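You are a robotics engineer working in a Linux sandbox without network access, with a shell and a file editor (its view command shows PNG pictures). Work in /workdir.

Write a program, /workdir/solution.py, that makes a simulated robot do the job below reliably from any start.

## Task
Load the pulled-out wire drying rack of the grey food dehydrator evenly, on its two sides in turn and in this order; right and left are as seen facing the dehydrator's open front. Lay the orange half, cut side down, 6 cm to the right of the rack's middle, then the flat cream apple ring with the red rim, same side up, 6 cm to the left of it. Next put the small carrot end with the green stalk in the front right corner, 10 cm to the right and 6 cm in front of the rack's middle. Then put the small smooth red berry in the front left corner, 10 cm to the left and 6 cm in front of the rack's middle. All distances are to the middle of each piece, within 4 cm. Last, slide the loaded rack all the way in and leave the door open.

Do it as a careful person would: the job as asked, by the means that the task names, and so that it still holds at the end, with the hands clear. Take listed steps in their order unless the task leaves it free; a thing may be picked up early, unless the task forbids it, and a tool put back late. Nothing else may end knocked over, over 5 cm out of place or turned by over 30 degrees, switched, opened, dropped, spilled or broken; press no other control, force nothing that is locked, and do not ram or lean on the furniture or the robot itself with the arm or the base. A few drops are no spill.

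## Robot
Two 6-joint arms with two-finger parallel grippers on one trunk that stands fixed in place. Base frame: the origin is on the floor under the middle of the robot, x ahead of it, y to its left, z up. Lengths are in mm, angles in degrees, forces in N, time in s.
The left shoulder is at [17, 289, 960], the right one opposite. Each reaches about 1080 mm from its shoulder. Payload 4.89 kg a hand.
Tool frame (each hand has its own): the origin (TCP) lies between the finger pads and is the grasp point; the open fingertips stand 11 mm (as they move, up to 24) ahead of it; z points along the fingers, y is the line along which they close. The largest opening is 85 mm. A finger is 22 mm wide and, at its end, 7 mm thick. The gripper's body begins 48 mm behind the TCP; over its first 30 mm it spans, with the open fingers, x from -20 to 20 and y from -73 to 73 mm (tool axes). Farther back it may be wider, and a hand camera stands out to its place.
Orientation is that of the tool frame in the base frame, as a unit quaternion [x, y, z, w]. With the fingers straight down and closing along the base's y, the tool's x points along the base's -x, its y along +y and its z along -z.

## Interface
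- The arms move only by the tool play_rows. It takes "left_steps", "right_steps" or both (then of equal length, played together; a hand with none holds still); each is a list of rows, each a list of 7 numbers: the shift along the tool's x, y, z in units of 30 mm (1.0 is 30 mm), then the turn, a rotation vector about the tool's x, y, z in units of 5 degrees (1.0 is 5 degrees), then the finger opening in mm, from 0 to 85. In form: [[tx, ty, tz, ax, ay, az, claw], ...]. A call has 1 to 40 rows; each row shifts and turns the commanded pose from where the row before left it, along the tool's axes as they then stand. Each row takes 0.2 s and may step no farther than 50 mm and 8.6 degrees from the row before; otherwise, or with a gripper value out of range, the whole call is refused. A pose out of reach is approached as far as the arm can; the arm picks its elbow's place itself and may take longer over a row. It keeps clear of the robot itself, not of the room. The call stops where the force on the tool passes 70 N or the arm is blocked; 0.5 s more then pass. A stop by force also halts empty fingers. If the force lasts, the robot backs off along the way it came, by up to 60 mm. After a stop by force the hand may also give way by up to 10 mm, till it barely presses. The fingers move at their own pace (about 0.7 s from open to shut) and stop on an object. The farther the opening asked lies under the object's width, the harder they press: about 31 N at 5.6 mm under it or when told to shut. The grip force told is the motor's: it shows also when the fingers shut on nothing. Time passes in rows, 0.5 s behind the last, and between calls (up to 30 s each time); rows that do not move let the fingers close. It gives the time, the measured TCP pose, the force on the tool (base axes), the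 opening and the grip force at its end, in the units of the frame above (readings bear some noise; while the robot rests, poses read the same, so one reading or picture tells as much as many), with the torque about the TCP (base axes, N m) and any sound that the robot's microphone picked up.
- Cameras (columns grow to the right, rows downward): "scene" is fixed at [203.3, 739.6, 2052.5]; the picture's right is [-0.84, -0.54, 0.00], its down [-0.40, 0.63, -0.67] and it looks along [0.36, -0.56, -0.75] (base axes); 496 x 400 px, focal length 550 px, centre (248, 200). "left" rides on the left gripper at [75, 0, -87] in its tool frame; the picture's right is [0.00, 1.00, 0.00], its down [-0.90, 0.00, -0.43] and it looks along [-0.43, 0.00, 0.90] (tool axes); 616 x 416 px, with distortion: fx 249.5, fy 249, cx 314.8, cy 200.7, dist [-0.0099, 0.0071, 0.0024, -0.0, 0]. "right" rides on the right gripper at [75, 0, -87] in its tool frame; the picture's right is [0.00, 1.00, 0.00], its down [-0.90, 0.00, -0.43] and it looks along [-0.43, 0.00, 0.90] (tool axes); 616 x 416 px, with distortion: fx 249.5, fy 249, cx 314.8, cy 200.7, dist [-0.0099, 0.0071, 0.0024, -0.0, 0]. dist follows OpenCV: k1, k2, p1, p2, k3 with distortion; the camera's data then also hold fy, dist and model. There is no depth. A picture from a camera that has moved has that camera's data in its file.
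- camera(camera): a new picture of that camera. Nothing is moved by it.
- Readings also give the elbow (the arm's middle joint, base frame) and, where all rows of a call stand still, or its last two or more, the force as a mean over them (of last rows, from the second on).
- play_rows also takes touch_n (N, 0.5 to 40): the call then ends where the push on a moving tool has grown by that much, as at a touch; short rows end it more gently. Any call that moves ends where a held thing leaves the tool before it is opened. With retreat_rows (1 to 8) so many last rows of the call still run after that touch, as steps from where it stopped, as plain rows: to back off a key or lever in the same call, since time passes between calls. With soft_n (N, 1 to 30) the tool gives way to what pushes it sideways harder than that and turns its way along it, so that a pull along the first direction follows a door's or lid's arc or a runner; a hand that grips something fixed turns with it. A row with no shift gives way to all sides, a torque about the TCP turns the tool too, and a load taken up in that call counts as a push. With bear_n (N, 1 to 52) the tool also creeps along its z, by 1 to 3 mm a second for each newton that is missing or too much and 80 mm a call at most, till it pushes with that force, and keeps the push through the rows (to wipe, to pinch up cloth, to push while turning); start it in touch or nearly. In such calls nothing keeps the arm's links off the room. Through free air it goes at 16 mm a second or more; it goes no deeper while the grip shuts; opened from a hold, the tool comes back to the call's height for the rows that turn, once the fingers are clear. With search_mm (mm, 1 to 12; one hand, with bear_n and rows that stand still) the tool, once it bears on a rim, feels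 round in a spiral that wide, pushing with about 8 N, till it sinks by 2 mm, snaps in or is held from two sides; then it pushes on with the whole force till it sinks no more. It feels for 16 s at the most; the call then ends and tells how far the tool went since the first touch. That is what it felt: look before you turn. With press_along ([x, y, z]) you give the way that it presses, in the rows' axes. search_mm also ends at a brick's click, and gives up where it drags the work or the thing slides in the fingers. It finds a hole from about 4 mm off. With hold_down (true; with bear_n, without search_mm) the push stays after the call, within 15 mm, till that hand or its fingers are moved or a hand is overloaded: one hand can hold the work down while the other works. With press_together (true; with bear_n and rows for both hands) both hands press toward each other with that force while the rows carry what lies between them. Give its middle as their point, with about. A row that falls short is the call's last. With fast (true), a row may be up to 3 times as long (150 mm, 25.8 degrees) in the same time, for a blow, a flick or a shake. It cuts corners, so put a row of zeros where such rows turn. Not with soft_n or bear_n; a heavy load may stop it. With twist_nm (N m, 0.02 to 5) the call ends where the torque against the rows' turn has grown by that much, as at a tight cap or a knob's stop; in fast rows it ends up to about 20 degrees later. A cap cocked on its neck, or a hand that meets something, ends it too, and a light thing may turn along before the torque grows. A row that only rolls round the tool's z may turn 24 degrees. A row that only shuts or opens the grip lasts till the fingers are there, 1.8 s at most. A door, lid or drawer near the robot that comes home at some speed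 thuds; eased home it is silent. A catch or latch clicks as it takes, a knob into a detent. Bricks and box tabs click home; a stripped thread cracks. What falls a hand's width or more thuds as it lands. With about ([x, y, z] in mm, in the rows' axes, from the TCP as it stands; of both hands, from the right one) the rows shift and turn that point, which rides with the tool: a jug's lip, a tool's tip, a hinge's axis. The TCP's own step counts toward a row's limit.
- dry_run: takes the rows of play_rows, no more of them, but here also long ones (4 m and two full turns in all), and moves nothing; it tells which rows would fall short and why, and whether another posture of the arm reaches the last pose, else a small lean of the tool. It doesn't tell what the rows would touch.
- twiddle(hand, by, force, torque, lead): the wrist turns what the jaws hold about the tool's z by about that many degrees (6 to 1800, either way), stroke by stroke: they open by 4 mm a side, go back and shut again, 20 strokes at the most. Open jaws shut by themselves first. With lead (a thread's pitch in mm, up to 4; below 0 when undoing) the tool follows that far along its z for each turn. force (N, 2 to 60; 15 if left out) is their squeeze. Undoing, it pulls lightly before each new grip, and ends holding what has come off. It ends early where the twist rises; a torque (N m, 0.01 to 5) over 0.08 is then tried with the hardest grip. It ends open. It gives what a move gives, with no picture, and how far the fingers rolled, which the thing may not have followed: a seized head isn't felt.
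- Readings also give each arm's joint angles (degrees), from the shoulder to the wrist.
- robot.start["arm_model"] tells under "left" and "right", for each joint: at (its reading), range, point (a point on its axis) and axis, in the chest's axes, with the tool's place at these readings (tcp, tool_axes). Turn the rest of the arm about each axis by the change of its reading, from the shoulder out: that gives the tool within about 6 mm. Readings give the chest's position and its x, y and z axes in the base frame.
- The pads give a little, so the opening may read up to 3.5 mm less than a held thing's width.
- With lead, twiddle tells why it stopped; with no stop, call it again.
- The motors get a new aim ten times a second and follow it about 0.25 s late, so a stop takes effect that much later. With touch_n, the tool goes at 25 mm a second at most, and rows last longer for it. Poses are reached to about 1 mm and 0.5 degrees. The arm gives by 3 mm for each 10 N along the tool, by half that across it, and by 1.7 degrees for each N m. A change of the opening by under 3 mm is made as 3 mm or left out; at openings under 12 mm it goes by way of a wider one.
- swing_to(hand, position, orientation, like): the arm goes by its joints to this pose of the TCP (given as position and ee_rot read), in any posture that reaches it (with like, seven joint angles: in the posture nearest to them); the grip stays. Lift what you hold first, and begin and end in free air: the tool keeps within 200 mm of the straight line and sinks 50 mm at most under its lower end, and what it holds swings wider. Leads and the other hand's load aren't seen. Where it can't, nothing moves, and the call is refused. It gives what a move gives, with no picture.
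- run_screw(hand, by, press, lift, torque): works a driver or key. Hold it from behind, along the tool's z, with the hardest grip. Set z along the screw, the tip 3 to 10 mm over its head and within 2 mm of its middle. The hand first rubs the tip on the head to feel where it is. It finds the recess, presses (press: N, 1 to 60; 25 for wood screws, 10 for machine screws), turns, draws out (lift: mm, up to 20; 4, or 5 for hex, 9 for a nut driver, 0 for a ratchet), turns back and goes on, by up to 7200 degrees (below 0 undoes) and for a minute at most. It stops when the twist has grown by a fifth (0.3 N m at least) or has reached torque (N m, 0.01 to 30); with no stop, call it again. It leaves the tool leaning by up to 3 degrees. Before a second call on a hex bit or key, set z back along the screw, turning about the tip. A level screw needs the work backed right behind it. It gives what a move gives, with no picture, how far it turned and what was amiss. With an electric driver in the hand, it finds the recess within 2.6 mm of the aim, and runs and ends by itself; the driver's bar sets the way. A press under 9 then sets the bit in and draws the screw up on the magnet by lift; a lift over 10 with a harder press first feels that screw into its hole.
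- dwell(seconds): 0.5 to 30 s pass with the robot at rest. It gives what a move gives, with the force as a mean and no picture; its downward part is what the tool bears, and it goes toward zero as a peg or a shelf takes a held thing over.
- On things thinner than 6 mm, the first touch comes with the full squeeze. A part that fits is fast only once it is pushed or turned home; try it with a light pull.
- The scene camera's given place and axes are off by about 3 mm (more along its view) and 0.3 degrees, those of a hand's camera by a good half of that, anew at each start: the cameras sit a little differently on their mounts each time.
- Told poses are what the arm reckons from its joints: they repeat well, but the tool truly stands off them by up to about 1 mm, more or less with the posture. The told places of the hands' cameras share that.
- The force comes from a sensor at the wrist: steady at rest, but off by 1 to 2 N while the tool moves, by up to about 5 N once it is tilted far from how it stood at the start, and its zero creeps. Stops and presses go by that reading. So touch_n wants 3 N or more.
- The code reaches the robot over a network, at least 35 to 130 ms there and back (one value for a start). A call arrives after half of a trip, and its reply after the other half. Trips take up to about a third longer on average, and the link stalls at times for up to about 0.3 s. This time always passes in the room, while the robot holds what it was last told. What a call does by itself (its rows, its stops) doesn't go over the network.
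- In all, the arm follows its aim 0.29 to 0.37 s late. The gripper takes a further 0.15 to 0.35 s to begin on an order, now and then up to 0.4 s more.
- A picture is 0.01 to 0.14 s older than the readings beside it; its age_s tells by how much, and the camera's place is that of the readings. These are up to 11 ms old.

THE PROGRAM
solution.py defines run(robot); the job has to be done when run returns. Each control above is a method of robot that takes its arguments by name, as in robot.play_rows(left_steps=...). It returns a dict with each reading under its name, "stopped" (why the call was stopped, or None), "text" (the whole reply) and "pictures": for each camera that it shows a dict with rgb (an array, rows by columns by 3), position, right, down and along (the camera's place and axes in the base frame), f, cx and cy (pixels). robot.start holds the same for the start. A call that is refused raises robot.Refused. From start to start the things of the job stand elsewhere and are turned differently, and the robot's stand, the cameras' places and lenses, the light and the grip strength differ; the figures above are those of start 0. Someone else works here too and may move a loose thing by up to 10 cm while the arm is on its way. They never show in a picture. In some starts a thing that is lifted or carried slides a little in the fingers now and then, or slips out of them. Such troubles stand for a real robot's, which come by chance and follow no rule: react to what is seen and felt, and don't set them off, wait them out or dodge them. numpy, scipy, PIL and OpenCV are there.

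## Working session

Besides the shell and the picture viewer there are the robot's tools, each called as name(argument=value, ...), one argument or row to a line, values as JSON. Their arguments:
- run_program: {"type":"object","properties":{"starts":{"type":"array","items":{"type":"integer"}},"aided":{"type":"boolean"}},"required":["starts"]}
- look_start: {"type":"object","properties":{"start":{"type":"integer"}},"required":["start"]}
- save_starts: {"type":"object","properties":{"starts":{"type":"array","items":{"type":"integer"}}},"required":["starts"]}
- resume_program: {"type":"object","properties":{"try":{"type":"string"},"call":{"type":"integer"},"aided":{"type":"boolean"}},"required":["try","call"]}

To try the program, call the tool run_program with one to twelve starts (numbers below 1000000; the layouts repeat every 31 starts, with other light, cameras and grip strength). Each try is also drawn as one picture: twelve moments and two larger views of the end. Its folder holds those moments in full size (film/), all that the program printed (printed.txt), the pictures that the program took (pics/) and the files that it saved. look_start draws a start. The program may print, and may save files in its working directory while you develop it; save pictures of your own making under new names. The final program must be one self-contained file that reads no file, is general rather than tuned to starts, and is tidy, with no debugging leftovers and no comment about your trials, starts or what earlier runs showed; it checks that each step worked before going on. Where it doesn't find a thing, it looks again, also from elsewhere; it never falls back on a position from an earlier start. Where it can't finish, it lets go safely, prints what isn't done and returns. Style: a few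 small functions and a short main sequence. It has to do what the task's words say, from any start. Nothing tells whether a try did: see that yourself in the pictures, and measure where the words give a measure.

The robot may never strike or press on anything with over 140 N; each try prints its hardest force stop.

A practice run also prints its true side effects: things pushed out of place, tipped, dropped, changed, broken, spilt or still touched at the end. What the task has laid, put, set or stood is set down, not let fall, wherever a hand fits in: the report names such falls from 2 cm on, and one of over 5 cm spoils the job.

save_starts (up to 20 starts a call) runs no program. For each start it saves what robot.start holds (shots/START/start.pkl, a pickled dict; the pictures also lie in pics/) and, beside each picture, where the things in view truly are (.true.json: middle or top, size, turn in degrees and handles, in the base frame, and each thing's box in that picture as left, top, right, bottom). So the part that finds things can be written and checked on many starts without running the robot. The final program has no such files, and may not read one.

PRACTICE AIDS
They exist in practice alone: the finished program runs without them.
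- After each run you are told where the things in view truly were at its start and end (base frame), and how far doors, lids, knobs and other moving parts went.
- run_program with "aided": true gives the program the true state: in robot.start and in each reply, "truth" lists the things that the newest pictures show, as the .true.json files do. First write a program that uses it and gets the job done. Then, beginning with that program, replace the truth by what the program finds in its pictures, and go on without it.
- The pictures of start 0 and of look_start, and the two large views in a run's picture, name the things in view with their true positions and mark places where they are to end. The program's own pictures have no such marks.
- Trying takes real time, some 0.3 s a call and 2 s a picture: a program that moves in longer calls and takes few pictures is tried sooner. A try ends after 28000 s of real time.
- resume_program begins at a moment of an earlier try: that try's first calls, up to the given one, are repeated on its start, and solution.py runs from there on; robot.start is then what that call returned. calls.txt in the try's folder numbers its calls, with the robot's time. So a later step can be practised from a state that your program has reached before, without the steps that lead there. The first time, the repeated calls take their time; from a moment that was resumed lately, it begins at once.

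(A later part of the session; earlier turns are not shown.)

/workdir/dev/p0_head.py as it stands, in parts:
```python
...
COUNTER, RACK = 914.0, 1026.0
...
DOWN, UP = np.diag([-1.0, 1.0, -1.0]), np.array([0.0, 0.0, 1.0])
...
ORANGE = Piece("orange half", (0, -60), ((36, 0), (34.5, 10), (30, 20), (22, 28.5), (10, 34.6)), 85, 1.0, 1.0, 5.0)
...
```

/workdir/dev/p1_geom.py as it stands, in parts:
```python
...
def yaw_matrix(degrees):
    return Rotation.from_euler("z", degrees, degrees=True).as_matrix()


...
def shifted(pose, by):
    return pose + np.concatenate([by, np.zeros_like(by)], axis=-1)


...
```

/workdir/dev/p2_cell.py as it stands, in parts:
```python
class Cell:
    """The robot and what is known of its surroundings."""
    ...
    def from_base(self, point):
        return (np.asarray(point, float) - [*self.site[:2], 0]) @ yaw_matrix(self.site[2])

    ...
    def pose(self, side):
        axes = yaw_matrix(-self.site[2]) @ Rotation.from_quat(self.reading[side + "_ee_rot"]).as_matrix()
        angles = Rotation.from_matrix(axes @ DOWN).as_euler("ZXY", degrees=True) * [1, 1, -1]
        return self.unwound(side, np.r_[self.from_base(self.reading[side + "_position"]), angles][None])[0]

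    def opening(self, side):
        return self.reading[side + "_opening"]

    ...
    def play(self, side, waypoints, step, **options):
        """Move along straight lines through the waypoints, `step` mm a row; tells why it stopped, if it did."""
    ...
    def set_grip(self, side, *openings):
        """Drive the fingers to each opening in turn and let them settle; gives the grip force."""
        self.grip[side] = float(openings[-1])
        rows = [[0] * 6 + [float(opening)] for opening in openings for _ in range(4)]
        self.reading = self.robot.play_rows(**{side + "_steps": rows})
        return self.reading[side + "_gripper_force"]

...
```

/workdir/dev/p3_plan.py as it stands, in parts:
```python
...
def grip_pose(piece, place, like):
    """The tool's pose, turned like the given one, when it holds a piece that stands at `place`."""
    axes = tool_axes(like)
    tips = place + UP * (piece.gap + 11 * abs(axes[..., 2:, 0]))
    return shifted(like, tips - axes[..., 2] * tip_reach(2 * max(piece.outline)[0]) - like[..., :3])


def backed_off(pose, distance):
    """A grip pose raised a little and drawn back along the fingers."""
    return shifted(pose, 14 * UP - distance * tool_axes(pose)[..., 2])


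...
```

View /workdir/tmp/a.png

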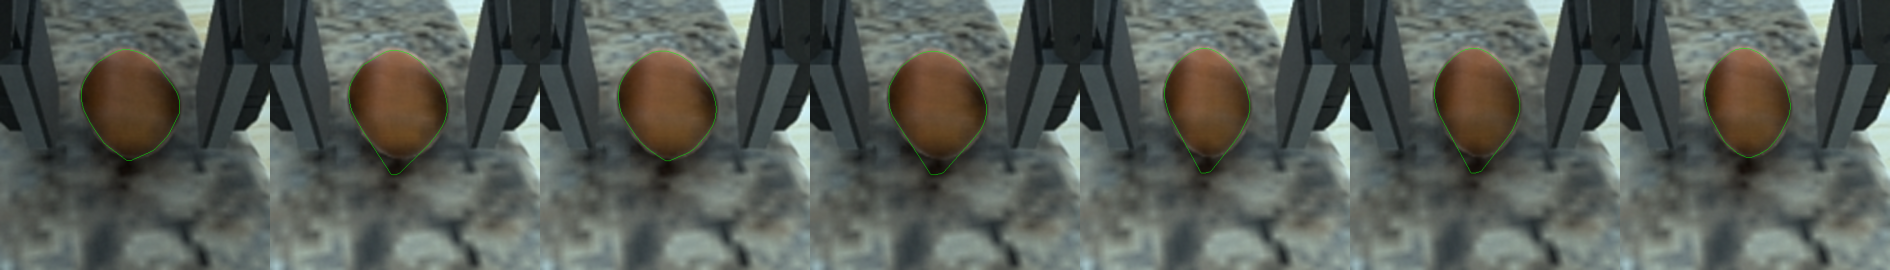

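```bash
cd /workdir; cat > solution.py <<'E'
import pickle,numpy as np
def run(robot):
    st=robot.start
    side=min(('left','right'),key=lambda s:st[s+'_position'][2])
    def g(x):
        r=robot.play_rows(**{side+'_steps':[[0]*6+[float(x)]]})
        r2=robot.dwell(seconds=0.5)
        print('  ask %.1f'%x,'read',r[side+'_opening'],r[side+'_gripper_force'],'|',r2[side+'_opening'],r2[side+'_gripper_force'],(r['stopped'] or '')[:60],(r2['stopped'] or '')[:60],end=' ')
    g(34); print()
    for x in np.arange(30,21,-0.3):
        g(x+3.5); g(x); print()
E
```

```text
(no output)
```

resume_program(
  try="009_start9",
  call=82,
)

```text
start 9: the program ran to its end; ended at 337 s after 122 calls; force stops 0; side effects: berry broken; berry is still touched; picture: runs/011_start9/film.png
truly, at the start (base frame, mm): orange half middle [815.0, -152.0, 932.0], turned -172.0 degrees; dehydrator middle rack top [850.0, 10.0, 1026.0], turned -90.0 degrees; apple ring middle [828.0, 381.0, 917.0], turned -176.0 degrees; carrot end middle [856.0, -294.0, 924.0], turned 63.0 degrees; frozen strawberry middle [745.0, 333.0, 927.0], turned 24.0 degrees; dehydrator middle tray middle [868.0, 10.0, 1024.0], slid to 170.0 (shut 0.0, open 170.0); dehydrator dial middle [892.0, -100.0, 1196.0], turned to 0.0 degrees (shut 0.0, open 180.0)
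truly, at the end (base frame, mm): orange half middle [838.0, -50.0, 1044.0], turned 148.0 degrees; dehydrator middle rack top [850.0, 10.0, 1026.0], turned -90.0 degrees; apple ring middle [839.0, 70.0, 1029.0], turned 164.0 degrees; carrot end middle [790.0, -89.0, 1036.0], turned 114.0 degrees; frozen strawberry middle [745.0, 333.0, 927.0], turned 24.0 degrees; dehydrator middle tray middle [868.0, 10.0, 1024.0], slid to 170.0 (shut 0.0, open 170.0); dehydrator door middle [752.0, 233.0, 1041.0], turned to 115.0 degrees (shut 0.0, open 115.0); gadget cabinet top drawer middle [923.0, 530.0, 785.0], slid to 0.0 (shut 0.0, open 400.0); gadget cabinet upper middle drawer middle [914.0, 530.0, 615.0], slid to 0.0 (shut 0.0, open 400.0); wide-mouth jar middle [1178.0, 310.0, 975.0], turned -90.0 degrees; dehydrator bottom tray middle [1038.0, 10.0, 954.0], slid to 0.0 (shut 0.0, open 170.0); lid middle [1178.0, 310.0, 1033.0], turned -90.0 degrees
truly, parts that move: dehydrator middle tray slides from 0 (shut) to 170 (open) mm: 170 at the start, 170 to 170 on the way, 170 at the end; dehydrator dial turns from 0 (shut) to 180 (open) degrees: 0 at the start, 0 to 0 on the way, 0 at the end; dehydrator door turns from 0 (shut) to 115 (open) degrees: 115 at the start, 115 to 115 on the way, 115 at the end; gadget cabinet top drawer slides from 0 (shut) to 400 (open) mm: 0 at the start, 0 to 0 on the way, 0 at the end; gadget cabinet upper middle drawer slides from 0 (shut) to 400 (open) mm: 0 at the start, 0 to 0 on the way, 0 at the end; dehydrator bottom tray slides from 0 (shut) to 170 (open) mm: 0 at the start, 0 to 0 on the way, 0 at the end
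  ask 34.0 read 34.3 0.0 | 34.3 0.0   
  ask 33.5 read 34.3 0.1 | 34.3 0.1     ask 30.0 read 30.4 0.0 | 30.4 0.1   
  ask 33.2 read 33.1 0.1 | 33.1 0.1     ask 29.7 read 29.2 0.1 | 29.2 0.2   
  ask 32.9 read 33.1 0.0 | 33.1 0.2     ask 29.4 read 29.2 0.0 | 29.2 0.1   
  ask 32.6 read 32.4 0.0 | 32.4 0.0     ask 29.1 read 29.2 0.1 | 29.2 0.1   
  ask 32.3 read 32.4 0.2 | 32.4 0.0     ask 28.8 read 29.2 0.1 | 29.2 0.1   
  ask 32.0 read 32.4 0.1 | 32.4 0.1     ask 28.5 read 28.9 0.6 | 28.9 0.5   
  ask 31.7 read 31.6 0.1 | 31.6 0.1     ask 28.2 read 28.9 0.2 | 28.9 0.2   
  ask 31.4 read 31.6 0.1 | 31.6 0.1     ask 27.9 read 28.5 1.6 | 28.5 1.5   
  ask 31.1 read 31.2 0.0 | 31.2 0.1     ask 27.6 read 28.5 1.0 | 28.5 1.0   
  ask 30.8 read 31.2 0.1 | 31.2 0.1     ask 27.3 read 28.5 2.1 | 28.5 2.0   
  ask 30.5 read 30.8 0.0 | 30.8 0.1     ask 27.0 read 28.1 2.5 | 28.1 2.7   
  ask 30.2 read 30.4 0.0 | 30.4 0.1     ask 26.7 read 28.1 2.9 | 28.1 3.2   
  ask 29.9 read 30.4 0.1 | 30.4 0.1     ask 26.4 read 28.1 3.6 | 28.1 2.9   
  ask 29.6 read 30.0 0.1 | 30.0 0.2     ask 26.1 read 28.1 4.0 | 28.1 3.3   
  ask 29.3 read 30.0 0.1 | 30.0 0.1     ask 25.8 read 28.5 8.5 | 27.7 4.3 stopped in row 1 (left hand): the held thing left the tool;   
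  ask 29.0 read 30.0 0.1 | 30.0 0.0     ask 25.5 read 27.3 6.1 | 27.3 6.3   
  ask 28.7 read 29.2 0.2 | 29.2 0.1     ask 25.2 read 27.7 4.8 | 27.7 4.6   
  ask 28.4 read 29.6 0.0 | 29.6 0.0     ask 24.9 read 27.3 7.0 | 27.3 6.7   
  ask 28.1 read 29.2 0.0 | 29.2 0.1     ask 24.6 read 27.3 7.0 | 27.3 7.4   
  ask 27.8 read 27.3 7.5 | 27.3 7.0     ask 24.3 read 27.3 6.9 | 27.3 7.1   
  ask 27.5 read 27.3 7.7 | 27.3 7.0     ask 24.0 read 26.9 10.1 | 26.9 10.3   
  ask 27.2 read 26.9 10.5 | 26.9 10.6     ask 23.7 read 26.9 10.1 | 26.9 10.3   
  ask 26.9 read 26.9 10.5 | 26.9 10.7     ask 23.4 read 26.9 11.3 | 26.9 11.4   
  ask 26.6 read 26.9 11.7 | 26.9 11.4     ask 23.1 read 26.9 11.6 | 26.9 11.6   
  ask 26.3 read 26.9 11.7 | 26.9 11.2     ask 22.8 read 26.5 14.8 | 26.5 14.4   
  ask 26.0 read 26.9 11.8 | 26.1 0.2     ask 22.5 read 24.6 6.2 | 24.6 6.2   
  ask 25.7 read 26.5 0.0 | 26.5 0.1     ask 22.2 read 24.6 4.8 | 24.6 4.6   
  ask 25.4 read 26.5 0.2 | 26.5 0.1     ask 21.9 read 24.6 7.1 | 24.6 6.7   
  ask 25.1 read 26.5 0.1 | 26.5 0.1     ask 21.6 read 24.6 7.6 | 24.6 8.0   
  ask 24.8 read 24.6 7.5 | 24.6 7.3     ask 21.3 read 24.6 6.8 | 24.6 7.0
```

```bash
cd /workdir; cat runs/011*/printed.txt
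```

```text
  ask 34.0 read 34.3 0.0 | 34.3 0.0   
  ask 33.5 read 34.3 0.1 | 34.3 0.1     ask 30.0 read 30.4 0.0 | 30.4 0.1   
  ask 33.2 read 33.1 0.1 | 33.1 0.1     ask 29.7 read 29.2 0.1 | 29.2 0.2   
  ask 32.9 read 33.1 0.0 | 33.1 0.2     ask 29.4 read 29.2 0.0 | 29.2 0.1   
  ask 32.6 read 32.4 0.0 | 32.4 0.0     ask 29.1 read 29.2 0.1 | 29.2 0.1   
  ask 32.3 read 32.4 0.2 | 32.4 0.0     ask 28.8 read 29.2 0.1 | 29.2 0.1   
  ask 32.0 read 32.4 0.1 | 32.4 0.1     ask 28.5 read 28.9 0.6 | 28.9 0.5   
  ask 31.7 read 31.6 0.1 | 31.6 0.1     ask 28.2 read 28.9 0.2 | 28.9 0.2   
  ask 31.4 read 31.6 0.1 | 31.6 0.1     ask 27.9 read 28.5 1.6 | 28.5 1.5   
  ask 31.1 read 31.2 0.0 | 31.2 0.1     ask 27.6 read 28.5 1.0 | 28.5 1.0   
  ask 30.8 read 31.2 0.1 | 31.2 0.1     ask 27.3 read 28.5 2.1 | 28.5 2.0   
  ask 30.5 read 30.8 0.0 | 30.8 0.1     ask 27.0 read 28.1 2.5 | 28.1 2.7   
  ask 30.2 read 30.4 0.0 | 30.4 0.1     ask 26.7 read 28.1 2.9 | 28.1 3.2   
  ask 29.9 read 30.4 0.1 | 30.4 0.1     ask 26.4 read 28.1 3.6 | 28.1 2.9   
  ask 29.6 read 30.0 0.1 | 30.0 0.2     ask 26.1 read 28.1 4.0 | 28.1 3.3   
  ask 29.3 read 30.0 0.1 | 30.0 0.1     ask 25.8 read 28.5 8.5 | 27.7 4.3 stopped in row 1 (left hand): the held thing left the tool;   
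  ask 29.0 read 30.0 0.1 | 30.0 0.0     ask 25.5 read 27.3 6.1 | 27.3 6.3   
  ask 28.7 read 29.2 0.2 | 29.2 0.1     ask 25.2 read 27.7 4.8 | 27.7 4.6   
  ask 28.4 read 29.6 0.0 | 29.6 0.0     ask 24.9 read 27.3 7.0 | 27.3 6.7   
  ask 28.1 read 29.2 0.0 | 29.2 0.1     ask 24.6 read 27.3 7.0 | 27.3 7.4   
  ask 27.8 read 27.3 7.5 | 27.3 7.0     ask 24.3 read 27.3 6.9 | 27.3 7.1   
  ask 27.5 read 27.3 7.7 | 27.3 7.0     ask 24.0 read 26.9 10.1 | 26.9 10.3   
  ask 27.2 read 26.9 10.5 | 26.9 10.6     ask 23.7 read 26.9 10.1 | 26.9 10.3   
  ask 26.9 read 26.9 10.5 | 26.9 10.7     ask 23.4 read 26.9 11.3 | 26.9 11.4   
  ask 26.6 read 26.9 11.7 | 26.9 11.4     ask 23.1 read 26.9 11.6 | 26.9 11.6   
  ask 26.3 read 26.9 11.7 | 26.9 11.2     ask 22.8 read 26.5 14.8 | 26.5 14.4   
  ask 26.0 read 26.9 11.8 | 26.1 0.2     ask 22.5 read 24.6 6.2 | 24.6 6.2   
  ask 25.7 read 26.5 0.0 | 26.5 0.1     ask 22.2 read 24.6 4.8 | 24.6 4.6   
  ask 25.4 read 26.5 0.2 | 26.5 0.1     ask 21.9 read 24.6 7.1 | 24.6 6.7   
  ask 25.1 read 26.5 0.1 | 26.5 0.1     ask 21.6 read 24.6 7.6 | 24.6 8.0   
  ask 24.8 read 24.6 7.5 | 24.6 7.3     ask 21.3 read 24.6 6.8 | 24.6 7.0   
```

```bash
cd /workdir; python3 - <<'E'
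import re
L=[l.split() for l in open('runs/011_start9/calls.txt')]
t=[float(l[1]) for l in L]
print([(L[i][0],round(t[i]-t[i-1],1)) for i in range(82,len(t)) if L[i][3]=='play_rows'])
E
grep -B3 -A8 "held thing left" runs/009_start1/printed.txt | grep -vE "true (apple|carrot|berry)" | cut -c1-200
```

```text
[('83', 1.5), ('85', 0.9), ('87', 1.1), ('89', 1.6), ('91', 1.6), ('93', 1.6), ('95', 1.6), ('97', 1.6), ('99', 1.5), ('101', 1.6), ('103', 1.6), ('105', 1.5), ('107', 1.6), ('109', 1.5), ('111', 1.6), ('113', 1.5), ('115', 1.6), ('117', 1.6), ('119', 1.5), ('121', 1.6), ('123', 1.6), ('125', 1.5), ('127', 1.6), ('129', 1.6), ('131', 1.6), ('133', 1.5), ('135', 1.6), ('137', 1.6), ('139', 1.6), ('141', 1.6), ('143', 2.0), ('145', 1.5), ('147', 1.5), ('149', 1.6), ('151', 1.1), ('153', 1.6), ('155', 1.3), ('157', 1.6), ('159', 1.4), ('161', 1.0), ('163', 0.9), ('165', 0.9), ('167', 1.5), ('169', 1.0), ('171', 0.9), ('173', 1.1), ('175', 1.6), ('177', 1.0), ('179', 0.9), ('181', 1.0), ('183', 1.5), ('185', 1.8), ('187', 0.9), ('189', 1.6), ('191', 1.3), ('193', 1.6), ('195', 1.3), ('197', 1.5), ('199', 1.2), ('201', 0.9), ('203', 0.9)]
  33.0 cpu   1 set_ take/squeez r [ 136.9 -262.8  934.2   29.9   -0.1   24.6] F [1.2, 0.5, -0.2] grip 66.0 67.2 4.1 
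  35.6 cpu   1 set_ take/squeez r [ 137.5 -263.3  934.3   29.8   -0.1   24.6] F [2.0, 0.3, -0.2] grip 65.0 66.8 4.3 
  38.3 cpu   1 set_ take/squeez r [ 137.2 -263.3  934.5   29.8    0.    24.6] F [2.2, 0.0, 1.2] grip 64.0 65.9 7.9 
  40.5 cpu   1 play take/move r [ 112.9 -276.7 1008.3   30.4   -0.1   25.1] F [1.6, -0.4, -1.4] grip 64.0 63.6 0.1 stopped in row 9 (right hand): the held thing left the tool; the commanded pose is no
Trying again: the right hand was stopped: stopped in row 9 (right hand): the held thing left the tool; the commanded pose is now the measured one
  42.6 cpu   2 set_ load/withdr r [ 113.  -276.9 1008.1   30.4   -0.1   25.1] F [1.9, -1.0, -1.4] grip 83.6 83.6 0.0 
  43.8 cpu   2 play load/withdr r [ 112.5 -276.7 1022.1   30.4   -0.1   25.1] F [1.8, -0.8, -1.3] grip 83.6 83.6 0.0 
  46.5 cpu   2 play aim_came/travel r [-110.4 -269.8 1274.6   -0.1   -0.2   10.2] F [0.2, -0.4, -0.7] grip 83.6 83.6 0.1 
       picture 6 right look/search/load/run
          true orange half [ 132. -266.  932.] tilt 0 foot 914.0
--
  75.7 cpu   3 play put/travel r [ -53.5  -76.3 1142.1   19.8    0.    25.4] F [1.6, -0.4, -1.6] grip 64.0 64.0 0.0 stopped in row 17 (right hand): the held thing left the tool; the commanded pose is 
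Trying again: the right arm did not get there: stopped in row 17 (right hand): the held thing left the tool; the commanded pose is now the measured one
  77.6 cpu   3 set_ load/withdr r [ -53.6  -76.3 1142.2   20.     0.1   25.4] F [1.1, -0.7, -1.5] grip 84.0 84.0 0.0 
  78.8 cpu   3 play load/withdr r [ -53.7  -76.3 1157.    20.     0.1   25.4] F [1.8, 0.2, -2.3] grip 84.0 84.0 0.1 
  80.9 cpu   3 play aim_came/travel r [-110.6 -269.6 1274.5    0.     0.1   10.1] F [0.7, -0.6, -0.7] grip 84.0 84.0 0.1 
       picture 10 right look/search/load/run
          true orange half [ -51. -105. 1044.] tilt 0 foot 1026.0
```

```bash
cd /workdir; cat > solution.py <<'E'
import pickle,numpy as np
def run(robot):
    st=robot.start
    side=min(('left','right'),key=lambda s:st[s+'_position'][2])
    t=[st['t']]
    def g(x,n=1):
        r=robot.play_rows(**{side+'_steps':[[0]*6+[float(x)]]*n})
        r2=robot.dwell(seconds=0.5)
        print('  ask %.1f'%x,'%.1fs'%(r['t']-t[0]),'read',r[side+'_opening'],r[side+'_gripper_force'],'|',r2[side+'_opening'],r2[side+'_gripper_force'],(r['stopped'] or '')[:60],(r2['stopped'] or '')[:60],end=' '); t[0]=r2['t']
        return r2[side+'_gripper_force']
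    x=31
    while x>22:
        g(x+3.5); f=g(x); print()
        if f>1.0: break
        x-=0.5
    for k in range(12):
        g(x+3.5); g(x); print()
    print('4 rows')
    for k in range(8):
        g(x+3.5,4); g(x,4); print()
    print('from 56')
    for k in range(6):
        g(56); g(x); print()
E
grep -n "play_rows" runs/009_start5/calls.txt | sed -n 62,70p; grep -n "squeez" runs/009_start21/printed.txt | tail -5 | cut -c1-60;  grep -n " 21[0-9]\.\| 22[0-9]\." runs/009_start21/calls.txt
```

```text
81:81 181.9 s play_rows
83:83 184.4 s play_rows
84:84 186.2 s play_rows
85:85 189.0 s play_rows
86:86 190.2 s play_rows
87:87 192.3 s play_rows
88:88 194.2 s play_rows
89:89 195.8 s play_rows
90:90 198.3 s play_rows
188: 220.8 cpu   7 set_ take/squeez l [-17.9 462.  942.6  20
189: 222.8 cpu   7 set_ take/squeez l [-17.4 462.2 943.   20
190: 224.3 cpu   7 set_ take/squeez l [-17.3 462.2 943.3  20
191: 227.0 cpu   7 set_ take/squeez l [-17.4 462.3 943.4  20
192: 228.8 cpu   7 set_ take/squeez l [-17.4 462.3 943.4  20
98:98 210.7 s play_rows
99:99 210.7 s camera
100:100 213.1 s play_rows
101:101 214.9 s play_rows
102:102 217.7 s play_rows
103:103 218.8 s play_rows
104:104 220.8 s play_rows
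105:105 222.8 s play_rows
106:106 224.3 s play_rows
107:107 227.0 s play_rows
108:108 228.8 s play_rows
```

resume_program(
  try="009_start5",
  call=86,
)

```text
start 5: the program ran to its end; ended at 366 s after 132 calls; force stops 0; side effects: berry is still touched; picture: runs/012_start5/film.png
truly, at the start (base frame, mm): orange half middle [1021.0, -200.0, 932.0], turned -90.0 degrees; dehydrator middle rack top [800.0, 60.0, 1026.0], turned -90.0 degrees; apple ring middle [971.0, 440.0, 917.0], turned -90.0 degrees; carrot end middle [760.0, -286.0, 924.0], turned -127.0 degrees; frozen strawberry middle [676.0, 560.0, 927.0], turned -110.0 degrees; dehydrator middle tray middle [818.0, 60.0, 1024.0], slid to 170.0 (shut 0.0, open 170.0); dehydrator door middle [702.0, 283.0, 1041.0], turned to 115.0 degrees (shut 0.0, open 115.0)
truly, at the end (base frame, mm): orange half middle [791.0, 0.0, 1044.0], turned -90.0 degrees; dehydrator middle rack top [800.0, 60.0, 1026.0], turned -90.0 degrees; apple ring middle [788.0, 120.0, 1029.0], turned -100.0 degrees; carrot end middle [741.0, -40.0, 1036.0], turned -77.0 degrees; frozen strawberry middle [677.0, 558.0, 927.0], turned -109.0 degrees; dehydrator middle tray middle [818.0, 60.0, 1024.0], slid to 170.0 (shut 0.0, open 170.0); gadget cabinet top drawer middle [873.0, 580.0, 785.0], slid to 0.0 (shut 0.0, open 400.0); dehydrator door middle [702.0, 283.0, 1041.0], turned to 115.0 degrees (shut 0.0, open 115.0); egg cooker lid middle [983.0, 660.0, 1027.0], turned to -0.0 degrees (shut 0.0, open 100.0); egg cooker middle [1001.0, 660.0, 952.0], turned -90.0 degrees; gadget cabinet upper middle drawer middle [864.0, 580.0, 615.0], slid to 0.0 (shut 0.0, open 400.0); pitcher of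 waffle batter middle [933.0, 909.0, 974.0], turned -110.0 degrees
truly, parts that move: dehydrator middle tray slides from 0 (shut) to 170 (open) mm: 170 at the start, 170 to 170 on the way, 170 at the end; dehydrator door turns from 0 (shut) to 115 (open) degrees: 115 at the start, 115 to 115 on the way, 115 at the end; dehydrator dial turns from 0 (shut) to 180 (open) degrees: 0 at the start, 0 to 0 on the way, 0 at the end; dehydrator top tray slides from 0 (shut) to 170 (open) mm: 0 at the start, 0 to 0 on the way, 0 at the end; dehydrator bottom tray slides from 0 (shut) to 170 (open) mm: 0 at the start, 0 to 0 on the way, 0 at the end; pot cabinet drawer slides from 0 (shut) to 384 (open) mm: 0 at the start, 0 to 0 on the way, 0 at the end; egg cooker lid turns from 0 (shut) to 100 (open) degrees: -0 at the start, -0 to -0 on the way, -0 at the end; gadget cabinet top drawer slides from 0 (shut) to 400 (open) mm: 0 at the start, 0 to 0 on the way, 0 at the end
.2     ask 29.0 1.6s read 29.2 0.1 | 29.2 0.1   
  ask 32.0 1.6s read 32.4 0.1 | 32.4 0.1     ask 28.5 1.6s read 28.8 1.3 | 28.8 0.4   
  ask 31.5 1.6s read 31.6 0.1 | 31.6 0.0     ask 28.0 1.6s read 28.4 2.3 | 28.4 1.9   
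  ask 31.5 1.7s read 31.2 0.0 | 31.2 0.1     ask 28.0 1.6s read 28.8 0.8 | 28.8 0.7   
  ask 31.5 1.6s read 31.6 0.1 | 31.6 0.1     ask 28.0 1.6s read 28.4 2.8 | 28.4 1.9   
  ask 31.5 1.6s read 31.2 0.1 | 31.2 0.1     ask 28.0 1.7s read 28.8 1.3 | 28.8 1.2   
  ask 31.5 1.6s read 31.6 0.1 | 31.6 0.1     ask 28.0 1.7s read 28.8 0.4 | 28.8 0.6   
  ask 31.5 1.6s read 31.6 0.2 | 31.6 0.0     ask 28.0 1.6s read 28.4 1.8 | 28.4 1.7   
  ask 31.5 1.6s read 31.2 0.1 | 31.2 0.1     ask 28.0 1.6s read 27.6 4.7 | 27.6 4.8   
  ask 31.5 1.2s read 32.4 0.1 | 32.4 0.1     ask 28.0 1.3s read 28.8 1.1 | 28.8 0.7   
  ask 31.5 1.6s read 31.6 0.1 | 31.6 0.0     ask 28.0 1.7s read 28.4 1.8 | 28.4 2.1   
  ask 31.5 1.7s read 31.2 0.1 | 31.2 0.1     ask 28.0 1.5s read 28.8 1.2 | 28.8 1.3   
  ask 31.5 1.6s read 31.6 0.0 | 31.6 0.1     ask 28.0 1.6s read 28.8 1.3 | 28.8 1.1   
  ask 31.5 1.6s read 31.6 0.1 | 31.6 0.1     ask 28.0 1.6s read 28.4 1.6 | 28.4 1.3   
  ask 31.5 1.6s read 31.2 0.1 | 31.2 0.0     ask 28.0 1.6s read 28.8 0.7 | 28.8 1.5   
4 rows
  ask 31.5 1.6s read 31.6 0.0 | 31.6 0.1     ask 28.0 1.6s read 28.4 1.9 | 28.4 1.9   
  ask 31.5 1.6s read 31.2 0.0 | 31.2 0.1     ask 28.0 1.6s read 28.8 1.7 | 28.8 1.5   
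  ask 31.5 1.5s read 31.6 0.1 | 31.6 0.0     ask 28.0 1.6s read 28.8 0.6 | 28.8 1.0   
  ask 31.5 1.5s read 31.6 0.0 | 31.6 0.1     ask 28.0 1.6s read 28.4 1.7 | 28.4 2.0   
  ask 31.5 1.5s read 31.2 0.0 | 31.2 0.1     ask 28.0 1.6s read 28.8 1.0 | 28.8 0.8   
  ask 31.5 1.5s read 31.6 0.1 | 31.6 0.0     ask 28.0 1.5s read 28.4 2.3 | 28.4 1.5   
  ask 31.5 1.6s read 31.2 0.0 | 31.2 0.1     ask 28.0 1.5s read 28.8 1.1 | 28.8 1.0   
  ask 31.5 1.5s read 31.6 0.0 | 31.6 0.1     ask 28.0 1.6s read 28.8 0.8 | 28.8 0.7   
from 56
  ask 56.0 1.6s read 55.6 0.1 | 55.6 0.0     ask 28.0 1.3s read 28.4 1.5 | 28.4 1.8   
  ask 56.0 1.6s read 56.4 0.0 | 56.4 0.1     ask 28.0 1.5s read 28.8 1.5 | 28.8 1.1   
  ask 56.0 1.6s read 56.4 0.1 | 56.4 0.0     ask 28.0 1.3s read 28.4 2.1 | 28.4 2.2   
  ask 56.0 1.6s read 56.0 0.1 | 56.0 0.0     ask 28.0 1.5s read 28.8 1.4 | 28.8 1.2   
  ask 56.0 1.6s read 56.4 0.0 | 56.4 0.1     ask 28.0 1.5s read 28.8 1.1 | 28.8 1.3   
  ask 56.0 1.6s read 55.6 0.1 | 55.6 0.0     ask 28.0 1.5s read 28.4 1.8 | 28.4 1.6
```

```bash
cd /workdir; cat > dev/x_grip.py <<'E'
import pickle,numpy as np
def run(robot):
    st=robot.start
    side=min(('left','right'),key=lambda s:st[s+'_position'][2])
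    t=[st['t']]
    def g(x,n=1):
        r=robot.play_rows(**{side+'_steps':[[0]*6+[float(x)]]*n})
        r2=robot.dwell(seconds=0.5)
        print('  ask %.1f'%x,'%.1fs'%(r['t']-t[0]),'read',r[side+'_opening'],r[side+'_gripper_force'],'|',r2[side+'_opening'],r2[side+'_gripper_force'],(r['stopped'] or '')[:60],(r2['stopped'] or '')[:60],end=' '); t[0]=r2['t']
        return r2[side+'_gripper_force']
E
cat dev/x_grip.py - > solution.py <<'E'
    g(28); print()
    for k in range(14):
        g(40); g(30,4); g(27,4); print()
E
```

```text
(no output)
```

resume_program(
  try="009_start5",
  call=86,
)

```text
start 5: the program ran to its end; ended at 307 s after 86 calls; force stops 0; side effects: berry is still touched; picture: runs/013_start5/film.png
truly, at the start (base frame, mm): orange half middle [1021.0, -200.0, 932.0], turned -90.0 degrees; dehydrator middle rack top [800.0, 60.0, 1026.0], turned -90.0 degrees; apple ring middle [971.0, 440.0, 917.0], turned -90.0 degrees; carrot end middle [760.0, -286.0, 924.0], turned -127.0 degrees; frozen strawberry middle [676.0, 560.0, 927.0], turned -110.0 degrees; dehydrator middle tray middle [818.0, 60.0, 1024.0], slid to 170.0 (shut 0.0, open 170.0); dehydrator door middle [702.0, 283.0, 1041.0], turned to 115.0 degrees (shut 0.0, open 115.0)
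truly, at the end (base frame, mm): orange half middle [791.0, 0.0, 1044.0], turned -90.0 degrees; dehydrator middle rack top [800.0, 60.0, 1026.0], turned -90.0 degrees; apple ring middle [788.0, 120.0, 1029.0], turned -100.0 degrees; carrot end middle [741.0, -40.0, 1036.0], turned -77.0 degrees; frozen strawberry middle [677.0, 558.0, 927.0], turned -108.0 degrees; dehydrator middle tray middle [818.0, 60.0, 1024.0], slid to 170.0 (shut 0.0, open 170.0); gadget cabinet top drawer middle [873.0, 580.0, 785.0], slid to 0.0 (shut 0.0, open 400.0); dehydrator door middle [702.0, 283.0, 1041.0], turned to 115.0 degrees (shut 0.0, open 115.0); egg cooker lid middle [983.0, 660.0, 1027.0], turned to -0.0 degrees (shut 0.0, open 100.0); egg cooker middle [1001.0, 660.0, 952.0], turned -90.0 degrees; gadget cabinet upper middle drawer middle [864.0, 580.0, 615.0], slid to 0.0 (shut 0.0, open 400.0); pitcher of waffle batter middle [933.0, 909.0, 974.0], turned -110.0 degrees
truly, parts that move: dehydrator middle tray slides from 0 (shut) to 170 (open) mm: 170 at the start, 170 to 170 on the way, 170 at the end; dehydrator door turns from 0 (shut) to 115 (open) degrees: 115 at the start, 115 to 115 on the way, 115 at the end; gadget cabinet top drawer slides from 0 (shut) to 400 (open) mm: 0 at the start, 0 to 0 on the way, 0 at the end; egg cooker lid turns from 0 (shut) to 100 (open) degrees: -0 at the start, -0 to -0 on the way, -0 at the end; gadget cabinet upper middle drawer slides from 0 (shut) to 400 (open) mm: 0 at the start, 0 to 0 on the way, 0 at the end
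  ask 28.0 1.6s read 28.8 0.5 | 28.8 0.6   
  ask 40.0 1.4s read 40.8 0.1 | 40.8 0.1     ask 30.0 1.9s read 29.6 0.1 | 29.6 0.0     ask 27.0 1.6s read 28.0 3.6 | 28.0 3.3   
  ask 40.0 1.3s read 40.4 0.0 | 40.4 0.0     ask 30.0 2.0s read 29.6 0.1 | 29.6 0.0     ask 27.0 1.5s read 28.0 3.2 | 28.0 3.6   
  ask 40.0 1.4s read 40.4 0.1 | 40.4 0.1     ask 30.0 1.9s read 29.6 0.1 | 29.6 0.2     ask 27.0 1.6s read 28.0 3.9 | 28.0 3.8   
  ask 40.0 1.3s read 40.4 0.1 | 40.4 0.1     ask 30.0 2.0s read 29.6 0.1 | 29.6 0.2     ask 27.0 1.5s read 28.0 3.8 | 28.0 3.3   
  ask 40.0 1.4s read 40.4 0.0 | 40.4 0.1     ask 30.0 1.9s read 29.6 0.1 | 29.6 0.0     ask 27.0 1.6s read 28.0 3.5 | 28.0 3.7   
  ask 40.0 1.3s read 40.4 0.2 | 40.4 0.0     ask 30.0 2.0s read 29.6 0.2 | 29.6 0.2     ask 27.0 1.5s read 28.0 3.0 | 28.0 3.7   
  ask 40.0 1.4s read 40.4 0.0 | 40.4 0.1     ask 30.0 1.9s read 30.4 0.1 | 30.4 0.1     ask 27.0 1.6s read 28.0 5.0 | 28.0 4.9   
  ask 40.0 1.3s read 40.0 0.0 | 40.0 0.0     ask 30.0 2.0s read 30.0 0.0 | 30.0 0.2     ask 27.0 1.5s read 28.4 2.5 | 28.4 2.3   
  ask 40.0 1.4s read 40.0 0.1 | 40.0 0.2     ask 30.0 1.8s read 30.0 0.1 | 30.0 0.0     ask 27.0 1.5s read 28.0 3.3 | 28.0 2.9   
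  ask 40.0 1.1s read 39.6 0.0 | 39.6 0.2     ask 30.0 2.0s read 29.6 0.0 | 29.6 0.1     ask 27.0 1.6s read 28.0 3.4 | 28.0 3.1   
  ask 40.0 1.4s read 39.6 0.0 | 39.6 0.2     ask 30.0 2.0s read 29.6 0.0 | 29.6 0.0     ask 27.0 1.5s read 28.0 3.2 | 28.0 2.9   
  ask 40.0 1.6s read 40.8 0.1 | 40.8 0.1     ask 30.0 1.9s read 29.6 0.1 | 29.6 0.0     ask 27.0 1.6s read 28.0 3.2 | 28.0 3.9   
  ask 40.0 1.5s read 40.8 0.0 | 40.8 0.1     ask 30.0 2.0s read 29.6 0.1 | 29.6 0.1     ask 27.0 1.6s read 28.0 3.7 | 28.0 3.3   
  ask 40.0 1.3s read 40.4 0.1 | 40.4 0.0     ask 30.0 1.9s read 29.6 0.1 | 29.6 0.0     ask 27.0 1.6s read 28.0 3.3 | 28.0 3.5
```

```bash
cd /workdir; cat dev/x_grip.py - > solution.py <<'E'
    r=robot.play_rows(**{side+'_steps':[[0]*6+[30.0]]*4}); print(r['text'][-900:])
    r=robot.play_rows(**{side+'_steps':[[0]*6+[27.0]]*4}); print(r['text'])
    for k in range(3):
        r=robot.dwell(seconds=0.5); print(r['t'],r[side+'_opening'],r[side+'_gripper_force'])
    for k in range(6):
        g(40); g(30,4); g(27,4); print()
E
```

```text
(no output)
```

resume_program(
  try="009_start5",
  call=86,
)

```text
start 5: the program ran to its end; ended at 246 s after 41 calls; force stops 0; side effects: berry broken; picture: runs/014_start5/film.png
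truly, at the start (base frame, mm): orange half middle [1021.0, -200.0, 932.0], turned -90.0 degrees; dehydrator middle rack top [800.0, 60.0, 1026.0], turned -90.0 degrees; apple ring middle [971.0, 440.0, 917.0], turned -90.0 degrees; carrot end middle [760.0, -286.0, 924.0], turned -127.0 degrees; frozen strawberry middle [676.0, 560.0, 927.0], turned -110.0 degrees; dehydrator middle tray middle [818.0, 60.0, 1024.0], slid to 170.0 (shut 0.0, open 170.0); dehydrator door middle [702.0, 283.0, 1041.0], turned to 115.0 degrees (shut 0.0, open 115.0)
truly, at the end (base frame, mm): orange half middle [791.0, 0.0, 1044.0], turned -90.0 degrees; dehydrator middle rack top [800.0, 60.0, 1026.0], turned -90.0 degrees; apple ring middle [788.0, 120.0, 1029.0], turned -100.0 degrees; carrot end middle [741.0, -40.0, 1036.0], turned -77.0 degrees; frozen strawberry middle [677.0, 558.0, 927.0], turned -109.0 degrees; dehydrator middle tray middle [818.0, 60.0, 1024.0], slid to 170.0 (shut 0.0, open 170.0); gadget cabinet top drawer middle [873.0, 580.0, 785.0], slid to 0.0 (shut 0.0, open 400.0); dehydrator door middle [702.0, 283.0, 1041.0], turned to 115.0 degrees (shut 0.0, open 115.0); egg cooker lid middle [983.0, 660.0, 1027.0], turned to -0.0 degrees (shut 0.0, open 100.0); egg cooker middle [1001.0, 660.0, 952.0], turned -90.0 degrees; gadget cabinet upper middle drawer middle [864.0, 580.0, 615.0], slid to 0.0 (shut 0.0, open 400.0); pitcher of waffle batter middle [933.0, 909.0, 974.0], turned -110.0 degrees
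truly, parts that move: dehydrator middle tray slides from 0 (shut) to 170 (open) mm: 170 at the start, 170 to 170 on the way, 170 at the end; dehydrator door turns from 0 (shut) to 115 (open) degrees: 115 at the start, 115 to 115 on the way, 115 at the end; gadget cabinet top drawer slides from 0 (shut) to 400 (open) mm: 0 at the start, 0 to 0 on the way, 0 at the end; egg cooker lid turns from 0 (shut) to 100 (open) degrees: -0 at the start, -0 to -0 on the way, -0 at the end; gadget cabinet upper middle drawer slides from 0 (shut) to 400 (open) mm: 0 at the start, 0 to 0 on the way, 0 at the end
0.6, -0.1]
left_mean force: [0.48, -0.71, -0.29]
left_wrist_torque: [0.07, 0.09, 0.01]
left_opening: 30.4
left_gripper_force: 0.1
left_joint angles: [-25.1, 22.7, 0.0, 92.9, 115.6, 89.9, 4.5]
left_elbow: [212.0, 482.9, 1352.0]
right_position: [417.5, -602.6, 1279.8]
right_ee_rot: [0.233, 0.973, 0.0, 0.001]
right_wrist_force: [0.1, 0.2, -0.1]
right_mean force: [0.12, 0.21, -0.02]
right_wrist_torque: [-0.03, 0.02, 0.0]
right_opening: 56.0
right_gripper_force: 0.1
right_joint angles: [-46.6, -11.7, 0.0, 80.0, 68.3, 89.9, -19.8]
right_elbow: [6.0, -352.0, 1376.0]
left joints allow a turn about the tool's z of: [180.0, -170.0]
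chest position: [-0.0, 0.1, 959.9]
chest axes: [[1.0, 0.0, 0.0], [0.0, 1.0, 0.0], [0.0, 0.0, 1.0]]
t: 194.2
left_position: [675.9, 559.8, 940.4]
left_ee_rot: [-0.255, 0.967, -0.001, -0.001]
left_wrist_force: [0.6, -0.7, -0.4]
left_mean force: [0.54, -0.82, -0.13]
left_wrist_torque: [0.08, 0.12, 0.01]
left_opening: 26.8
left_gripper_force: 0.1
left_joint angles: [-25.1, 22.7, 0.0, 92.9, 115.5, 89.9, 4.5]
left_elbow: [212.0, 482.9, 1352.0]
right_position: [417.5, -602.6, 1279.8]
right_ee_rot: [0.233, 0.973, 0.0, 0.002]
right_wrist_force: [0.0, 0.3, 0.1]
right_mean force: [0.14, 0.17, -0.04]
right_wrist_torque: [-0.04, 0.0, 0.0]
right_opening: 56.0
right_gripper_force: 0.1
right_joint angles: [-46.6, -11.7, 0.0, 80.0, 68.3, 89.9, -19.8]
right_elbow: [6.0, -352.0, 1376.0]
left joints allow a turn about the tool's z of: [180.0, -170.0]
chest position: [-0.0, 0.1, 959.9]
chest axes: [[1.0, 0.0, 0.0], [0.0, 1.0, 0.0], [0.0, 0.0, 1.0]]
stopped in row 4 (left hand): the held thing left the tool; the commanded pose is now the measured one
195.3 26.8 0.1
196.4 26.8 0.1
197.5 26.8 0.1
  ask 40.0 8.6s read 40.0 0.0 | 40.0 0.1     ask 30.0 2.0s read 30.0 0.0 | 30.0 0.0     ask 27.0 1.5s read 26.8 0.1 | 26.8 0.0   
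  ask 40.0 1.4s read 40.0 0.0 | 40.0 0.2     ask 30.0 1.9s read 30.0 0.1 | 30.0 0.0     ask 27.0 1.6s read 26.8 0.1 | 26.8 0.1   
  ask 40.0 1.3s read 40.0 0.1 | 40.0 0.1     ask 30.0 2.0s read 30.0 0.0 | 30.0 0.1     ask 27.0 1.5s read 26.8 0.1 | 26.8 0.1   
  ask 40.0 1.4s read 40.0 0.1 | 40.0 0.0     ask 30.0 1.7s read 30.0 0.1 | 30.0 0.0     ask 27.0 1.6s read 26.8 0.1 | 26.8 0.1   
  ask 40.0 1.3s read 40.0 0.0 | 40.0 0.0     ask 30.0 2.0s read 30.0 0.1 | 30.0 0.1     ask 27.0 1.6s read 26.8 0.0 | 26.8 0.1   
  ask 40.0 1.3s read 40.0 0.1 | 40.0 0.2     ask 30.0 2.0s read 30.0 0.0 | 30.0 0.1     ask 27.0 1.5s read 26.8 0.0 | 26.8 0.0
```

```bash
cd /workdir; cat dev/x_grip.py - > solution.py <<'E'
    def h(x,n=1):
        r=robot.play_rows(**{side+'_steps':[[0]*6+[float(x)]]*n})
        print('  ask %.1f'%x,'%.1fs'%(r['t']-t[0]),'read',r[side+'_opening'],r[side+'_gripper_force'],(r['stopped'] or '')[:60],end=' '); t[0]=r['t']
        return r[side+'_gripper_force'],r['stopped']
    g(28); print(); x=27
    for k in range(24):
        h(56); h(x+3,4); f,s=h(x,4)
        if s or f<0.6:
            r=robot.dwell(seconds=1); print('dwell',r[side+'_opening'],r[side+'_gripper_force'],end='')
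            if r[side+'_gripper_force']<0.6: x-=3.4
        print()
E
```

```text
(no output)
```

resume_program(
  try="009_start5",
  call=86,
)

```text
start 5: the program ran to its end; ended at 320 s after 76 calls; force stops 0; side effects: berry broken; berry is still touched; picture: runs/015_start5/film.png
truly, at the start (base frame, mm): orange half middle [1021.0, -200.0, 932.0], turned -90.0 degrees; dehydrator middle rack top [800.0, 60.0, 1026.0], turned -90.0 degrees; apple ring middle [971.0, 440.0, 917.0], turned -90.0 degrees; carrot end middle [760.0, -286.0, 924.0], turned -127.0 degrees; frozen strawberry middle [676.0, 560.0, 927.0], turned -110.0 degrees; dehydrator middle tray middle [818.0, 60.0, 1024.0], slid to 170.0 (shut 0.0, open 170.0); dehydrator door middle [702.0, 283.0, 1041.0], turned to 115.0 degrees (shut 0.0, open 115.0)
truly, at the end (base frame, mm): orange half middle [791.0, 0.0, 1044.0], turned -90.0 degrees; dehydrator middle rack top [800.0, 60.0, 1026.0], turned -90.0 degrees; apple ring middle [788.0, 120.0, 1029.0], turned -100.0 degrees; carrot end middle [741.0, -40.0, 1036.0], turned -77.0 degrees; frozen strawberry middle [678.0, 558.0, 927.0], turned -108.0 degrees; dehydrator middle tray middle [818.0, 60.0, 1024.0], slid to 170.0 (shut 0.0, open 170.0); gadget cabinet top drawer middle [873.0, 580.0, 785.0], slid to 0.0 (shut 0.0, open 400.0); dehydrator door middle [702.0, 283.0, 1041.0], turned to 115.0 degrees (shut 0.0, open 115.0); egg cooker lid middle [983.0, 660.0, 1027.0], turned to -0.0 degrees (shut 0.0, open 100.0); egg cooker middle [1001.0, 660.0, 952.0], turned -90.0 degrees; gadget cabinet upper middle drawer middle [864.0, 580.0, 615.0], slid to 0.0 (shut 0.0, open 400.0); pitcher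 of waffle batter middle [933.0, 909.0, 974.0], turned -110.0 degrees
truly, parts that move: dehydrator middle tray slides from 0 (shut) to 170 (open) mm: 170 at the start, 170 to 170 on the way, 170 at the end; dehydrator door turns from 0 (shut) to 115 (open) degrees: 115 at the start, 115 to 115 on the way, 115 at the end; gadget cabinet top drawer slides from 0 (shut) to 400 (open) mm: 0 at the start, 0 to 0 on the way, 0 at the end; egg cooker lid turns from 0 (shut) to 100 (open) degrees: -0 at the start, -0 to -0 on the way, -0 at the end; gadget cabinet upper middle drawer slides from 0 (shut) to 400 (open) mm: 0 at the start, 0 to 0 on the way, 0 at the end
  ask 28.0 1.6s read 28.8 0.5 | 28.8 0.6   
  ask 56.0 1.6s read 56.8 0.1    ask 30.0 1.9s read 29.6 0.1    ask 27.0 1.6s read 28.0 3.6  
  ask 56.0 1.6s read 56.4 0.0    ask 30.0 1.9s read 29.6 0.1    ask 27.0 1.7s read 28.0 3.4  
  ask 56.0 1.3s read 56.4 0.0    ask 30.0 2.2s read 29.6 0.0    ask 27.0 1.7s read 28.0 3.3  
  ask 56.0 1.3s read 56.4 0.0    ask 30.0 2.2s read 29.6 0.1    ask 27.0 1.5s read 28.0 3.6  
  ask 56.0 1.6s read 56.4 0.2    ask 30.0 1.9s read 29.6 0.1    ask 27.0 1.6s read 28.0 3.4  
  ask 56.0 1.4s read 56.4 0.0    ask 30.0 1.9s read 29.6 0.0    ask 27.0 1.5s read 28.0 3.1  
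  ask 56.0 1.4s read 56.4 0.0    ask 30.0 2.2s read 30.4 0.1    ask 27.0 1.5s read 28.0 4.9  
  ask 56.0 1.6s read 56.0 0.0    ask 30.0 1.9s read 30.0 0.1    ask 27.0 1.6s read 28.4 2.8  
  ask 56.0 1.5s read 56.0 0.1    ask 30.0 2.0s read 30.0 0.2    ask 27.0 1.5s read 28.0 3.1  
  ask 56.0 1.4s read 55.6 0.0    ask 30.0 1.9s read 29.6 0.0    ask 27.0 1.6s read 28.0 3.3  
  ask 56.0 1.5s read 56.8 0.1    ask 30.0 2.2s read 29.6 0.1    ask 27.0 1.6s read 28.0 3.3  
  ask 56.0 1.5s read 56.4 0.0    ask 30.0 2.0s read 29.6 0.1    ask 27.0 1.5s read 28.0 2.9  
  ask 56.0 1.4s read 56.4 0.0    ask 30.0 1.9s read 30.4 0.0    ask 27.0 1.6s read 27.6 4.8  
  ask 56.0 1.5s read 56.0 0.0    ask 30.0 2.2s read 30.0 0.1    ask 27.0 1.6s read 28.4 2.6  
  ask 56.0 1.3s read 56.0 0.1    ask 30.0 2.2s read 30.0 0.2    ask 27.0 1.5s read 28.0 2.9  
  ask 56.0 1.6s read 55.6 0.0    ask 30.0 2.2s read 29.6 0.0    ask 27.0 1.5s read 28.0 3.5  
  ask 56.0 1.4s read 56.8 0.0    ask 30.0 1.9s read 29.6 0.0    ask 27.0 1.6s read 28.0 3.8  
  ask 56.0 1.3s read 56.8 0.0    ask 30.0 2.2s read 29.6 0.0    ask 27.0 1.6s read 28.0 3.5  
  ask 56.0 1.3s read 56.4 0.0    ask 30.0 2.2s read 30.4 0.1    ask 27.0 2.1s read 27.2 0.0 stopped in row 4 (left hand): the held thing left the tool;  dwell 27.2 0.0
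  ask 56.0 3.2s read 56.4 0.0    ask 26.6 2.1s read 26.4 0.1    ask 23.6 1.6s read 24.4 3.3  
  ask 56.0 1.3s read 56.0 0.1    ask 26.6 2.2s read 27.2 0.0    ask 23.6 2.0s read 26.8 0.1 stopped in row 4 (left hand): the held thing left the tool;  dwell 23.6 0.1
  ask 56.0 3.1s read 56.8 0.0    ask 23.2 2.6s read 23.6 0.0    ask 20.2 1.5s read 21.6 6.0  
  ask 56.0 1.6s read 56.0 0.0    ask 23.2 2.1s read 23.2 0.0    ask 20.2 1.6s read 22.0 5.1  
  ask 56.0 1.5s read 56.4 0.1    ask 23.2 2.4s read 23.2 0.0    ask 20.2 1.6s read 22.0 5.8
```

```bash
cd /workdir; sed -n 1,22p runs/009_start1/calls.txt | tr '\n' ';'; sed -n 1,30p runs/009_start1/printed.txt | grep -v true | cut -c1-150
cd dev; cat p0_head.py p1_geom.py p2_cell.py p3_plan.py - > ../solution.py <<'E'
def run(robot):
    np.set_printoptions(suppress=True,precision=1)
    cell=Cell(robot); cell.site=np.array([750.,-40,0]); side='right'; piece=ORANGE
    def where():
        t=[t for t in robot.camera(camera=side)['truth'] if t['name']=='orange half'][0]
        return cell.from_base(t['centre']),t['tilt']
    like=cell.pose(side); fwd=yaw_matrix(like[3])[:,0]
    for s,ask in ((0,64),(0,61),(0,57),(6,64),(6,61),(6,57),(0,0)):
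        c,tilt=where(); g=shifted(grip_pose(piece,np.r_[c[:2],COUNTER],like),s*fwd-0.5*UP)
        cell.play(side,[backed_off(g,0),g],5)
        f=cell.set_grip(side,ask); o=cell.opening(side)
        stop=cell.play(side,[shifted(g,35*UP)],10); c1,t1=where(); rel=c1-cell.pose(side)[:3]
        print('s',s,'ask',ask,'F',f,'open',o,'lifted',rel,t1,cell.opening(side),stop)
        for k in range(2):
            if stop: break
            stop=cell.play(side,[shifted(g,np.array(d)) for d in ([-40,0,35],[0,0,35],[0,0,85],[0,0,35],[-40,0,75],[0,0,35])*3],45); c1,t1=where(); rel=c1-cell.pose(side)[:3]
            print('    shaken',rel,t1,cell.opening(side),cell.reading[side+'_gripper_force'],stop)
        cell.play(side,[shifted(g,4*UP)],5,touch_n=4); cell.set_grip(side,85); cell.play(side,[backed_off(g,20)],10)
E
```

```text
1 3.3 s play_rows;2 5.6 s play_rows;3 5.6 s camera;4 5.7 s camera;5 9.0 s play_rows;6 9.1 s camera;7 12.0 s play_rows;8 14.8 s play_rows;9 14.9 s camera;10 17.9 s play_rows;11 17.9 s camera;12 20.2 s play_rows;13 21.9 s play_rows;14 24.5 s play_rows;15 25.5 s play_rows;16 27.4 s play_rows;17 28.9 s play_rows;18 30.3 s play_rows;19 33.0 s play_rows;20 35.6 s play_rows;21 38.3 s play_rows;22 40.5 s play_rows;   3.3 cpu   1 play use_arm/travel l [-332.1  637.1 1280.5   26.2   -0.2   -0.2] F [0.3, -0.2, 0.3] grip 85.0 85.3 0.1 
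   5.6 cpu   1 play aim_came/travel r [-212.7    0.7 1389.1   -0.1    0.1   20.2] F [0.5, -0.9, -1.6] grip 85.0 85.3 0.1 
       picture 1 right find_dehydrator/run/<module>/_run_code
       picture 2 scene find_dehydrator/run/<module>/_run_code
   9.0 cpu   1 play aim_came/travel r [-110.3 -269.6 1275.     0.2   -0.1   10.1] F [0.7, -0.3, -1.0] grip 85.0 85.3 0.1 
       picture 3 right look/search/load/run
  12.0 cpu   1 set_ load/take r [-110.1 -270.3 1274.9    0.2   -0.1   10.1] F [0.8, -0.3, -1.0] grip 85.0 85.3 0.1 
  14.8 cpu   1 play take/travel r [ 103.4 -283.5 1027.4   29.9    0.3   24.7] F [1.7, -0.4, -1.2] grip 85.0 85.3 0.0 
       picture 4 right look/take/load/run
  17.9 cpu   1 play take/move r [ 124.5 -269.9  980.1   29.8   -0.2   25.2] F [1.9, -0.1, -1.2] grip 85.0 85.3 0.0 
       picture 5 right look/take/load/run
  20.2 cpu   1 play take/move r [ 136.9 -263.6  948.4   30.2   -0.2   25.1] F [1.0, -0.6, -1.2] grip 85.0 85.3 0.1 
  21.9 cpu   1 play take/move r [ 137.6 -263.7  933.8   30.3    0.2   24.7] F [2.1, 0.2, -0.8] grip 85.0 85.3 0.1 
  24.5 cpu   1 play load/take r [ 137.6 -263.7  928.5   29.7    0.1   25.4] F [2.1, -0.4, -0.1] grip 85.0 85.3 0.3 stopped in row 10 (right hand): TOU
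  25.5 cpu   1 play take/move r [ 137.  -262.9  933.5   29.8   -0.2   24.7] F [2.0, -0.6, -1.1] grip 85.0 85.3 0.1 
  27.4 cpu   1 set_ take/squeez r [ 137.  -262.9  933.5   29.8   -0.2   24.7] F [1.6, -0.8, -0.8] grip 73.0 73.3 0.1 
  28.9 cpu   1 set_ take/squeez r [ 137.  -262.9  933.6   29.8   -0.2   24.7] F [1.7, -0.8, -0.9] grip 70.0 70.3 0.4 
  30.3 cpu   1 set_ take/squeez r [ 137.1 -262.9  934.1   29.9   -0.1   24.7] F [1.6, -0.5, 0.5] grip 67.0 68.0 2.7 
```

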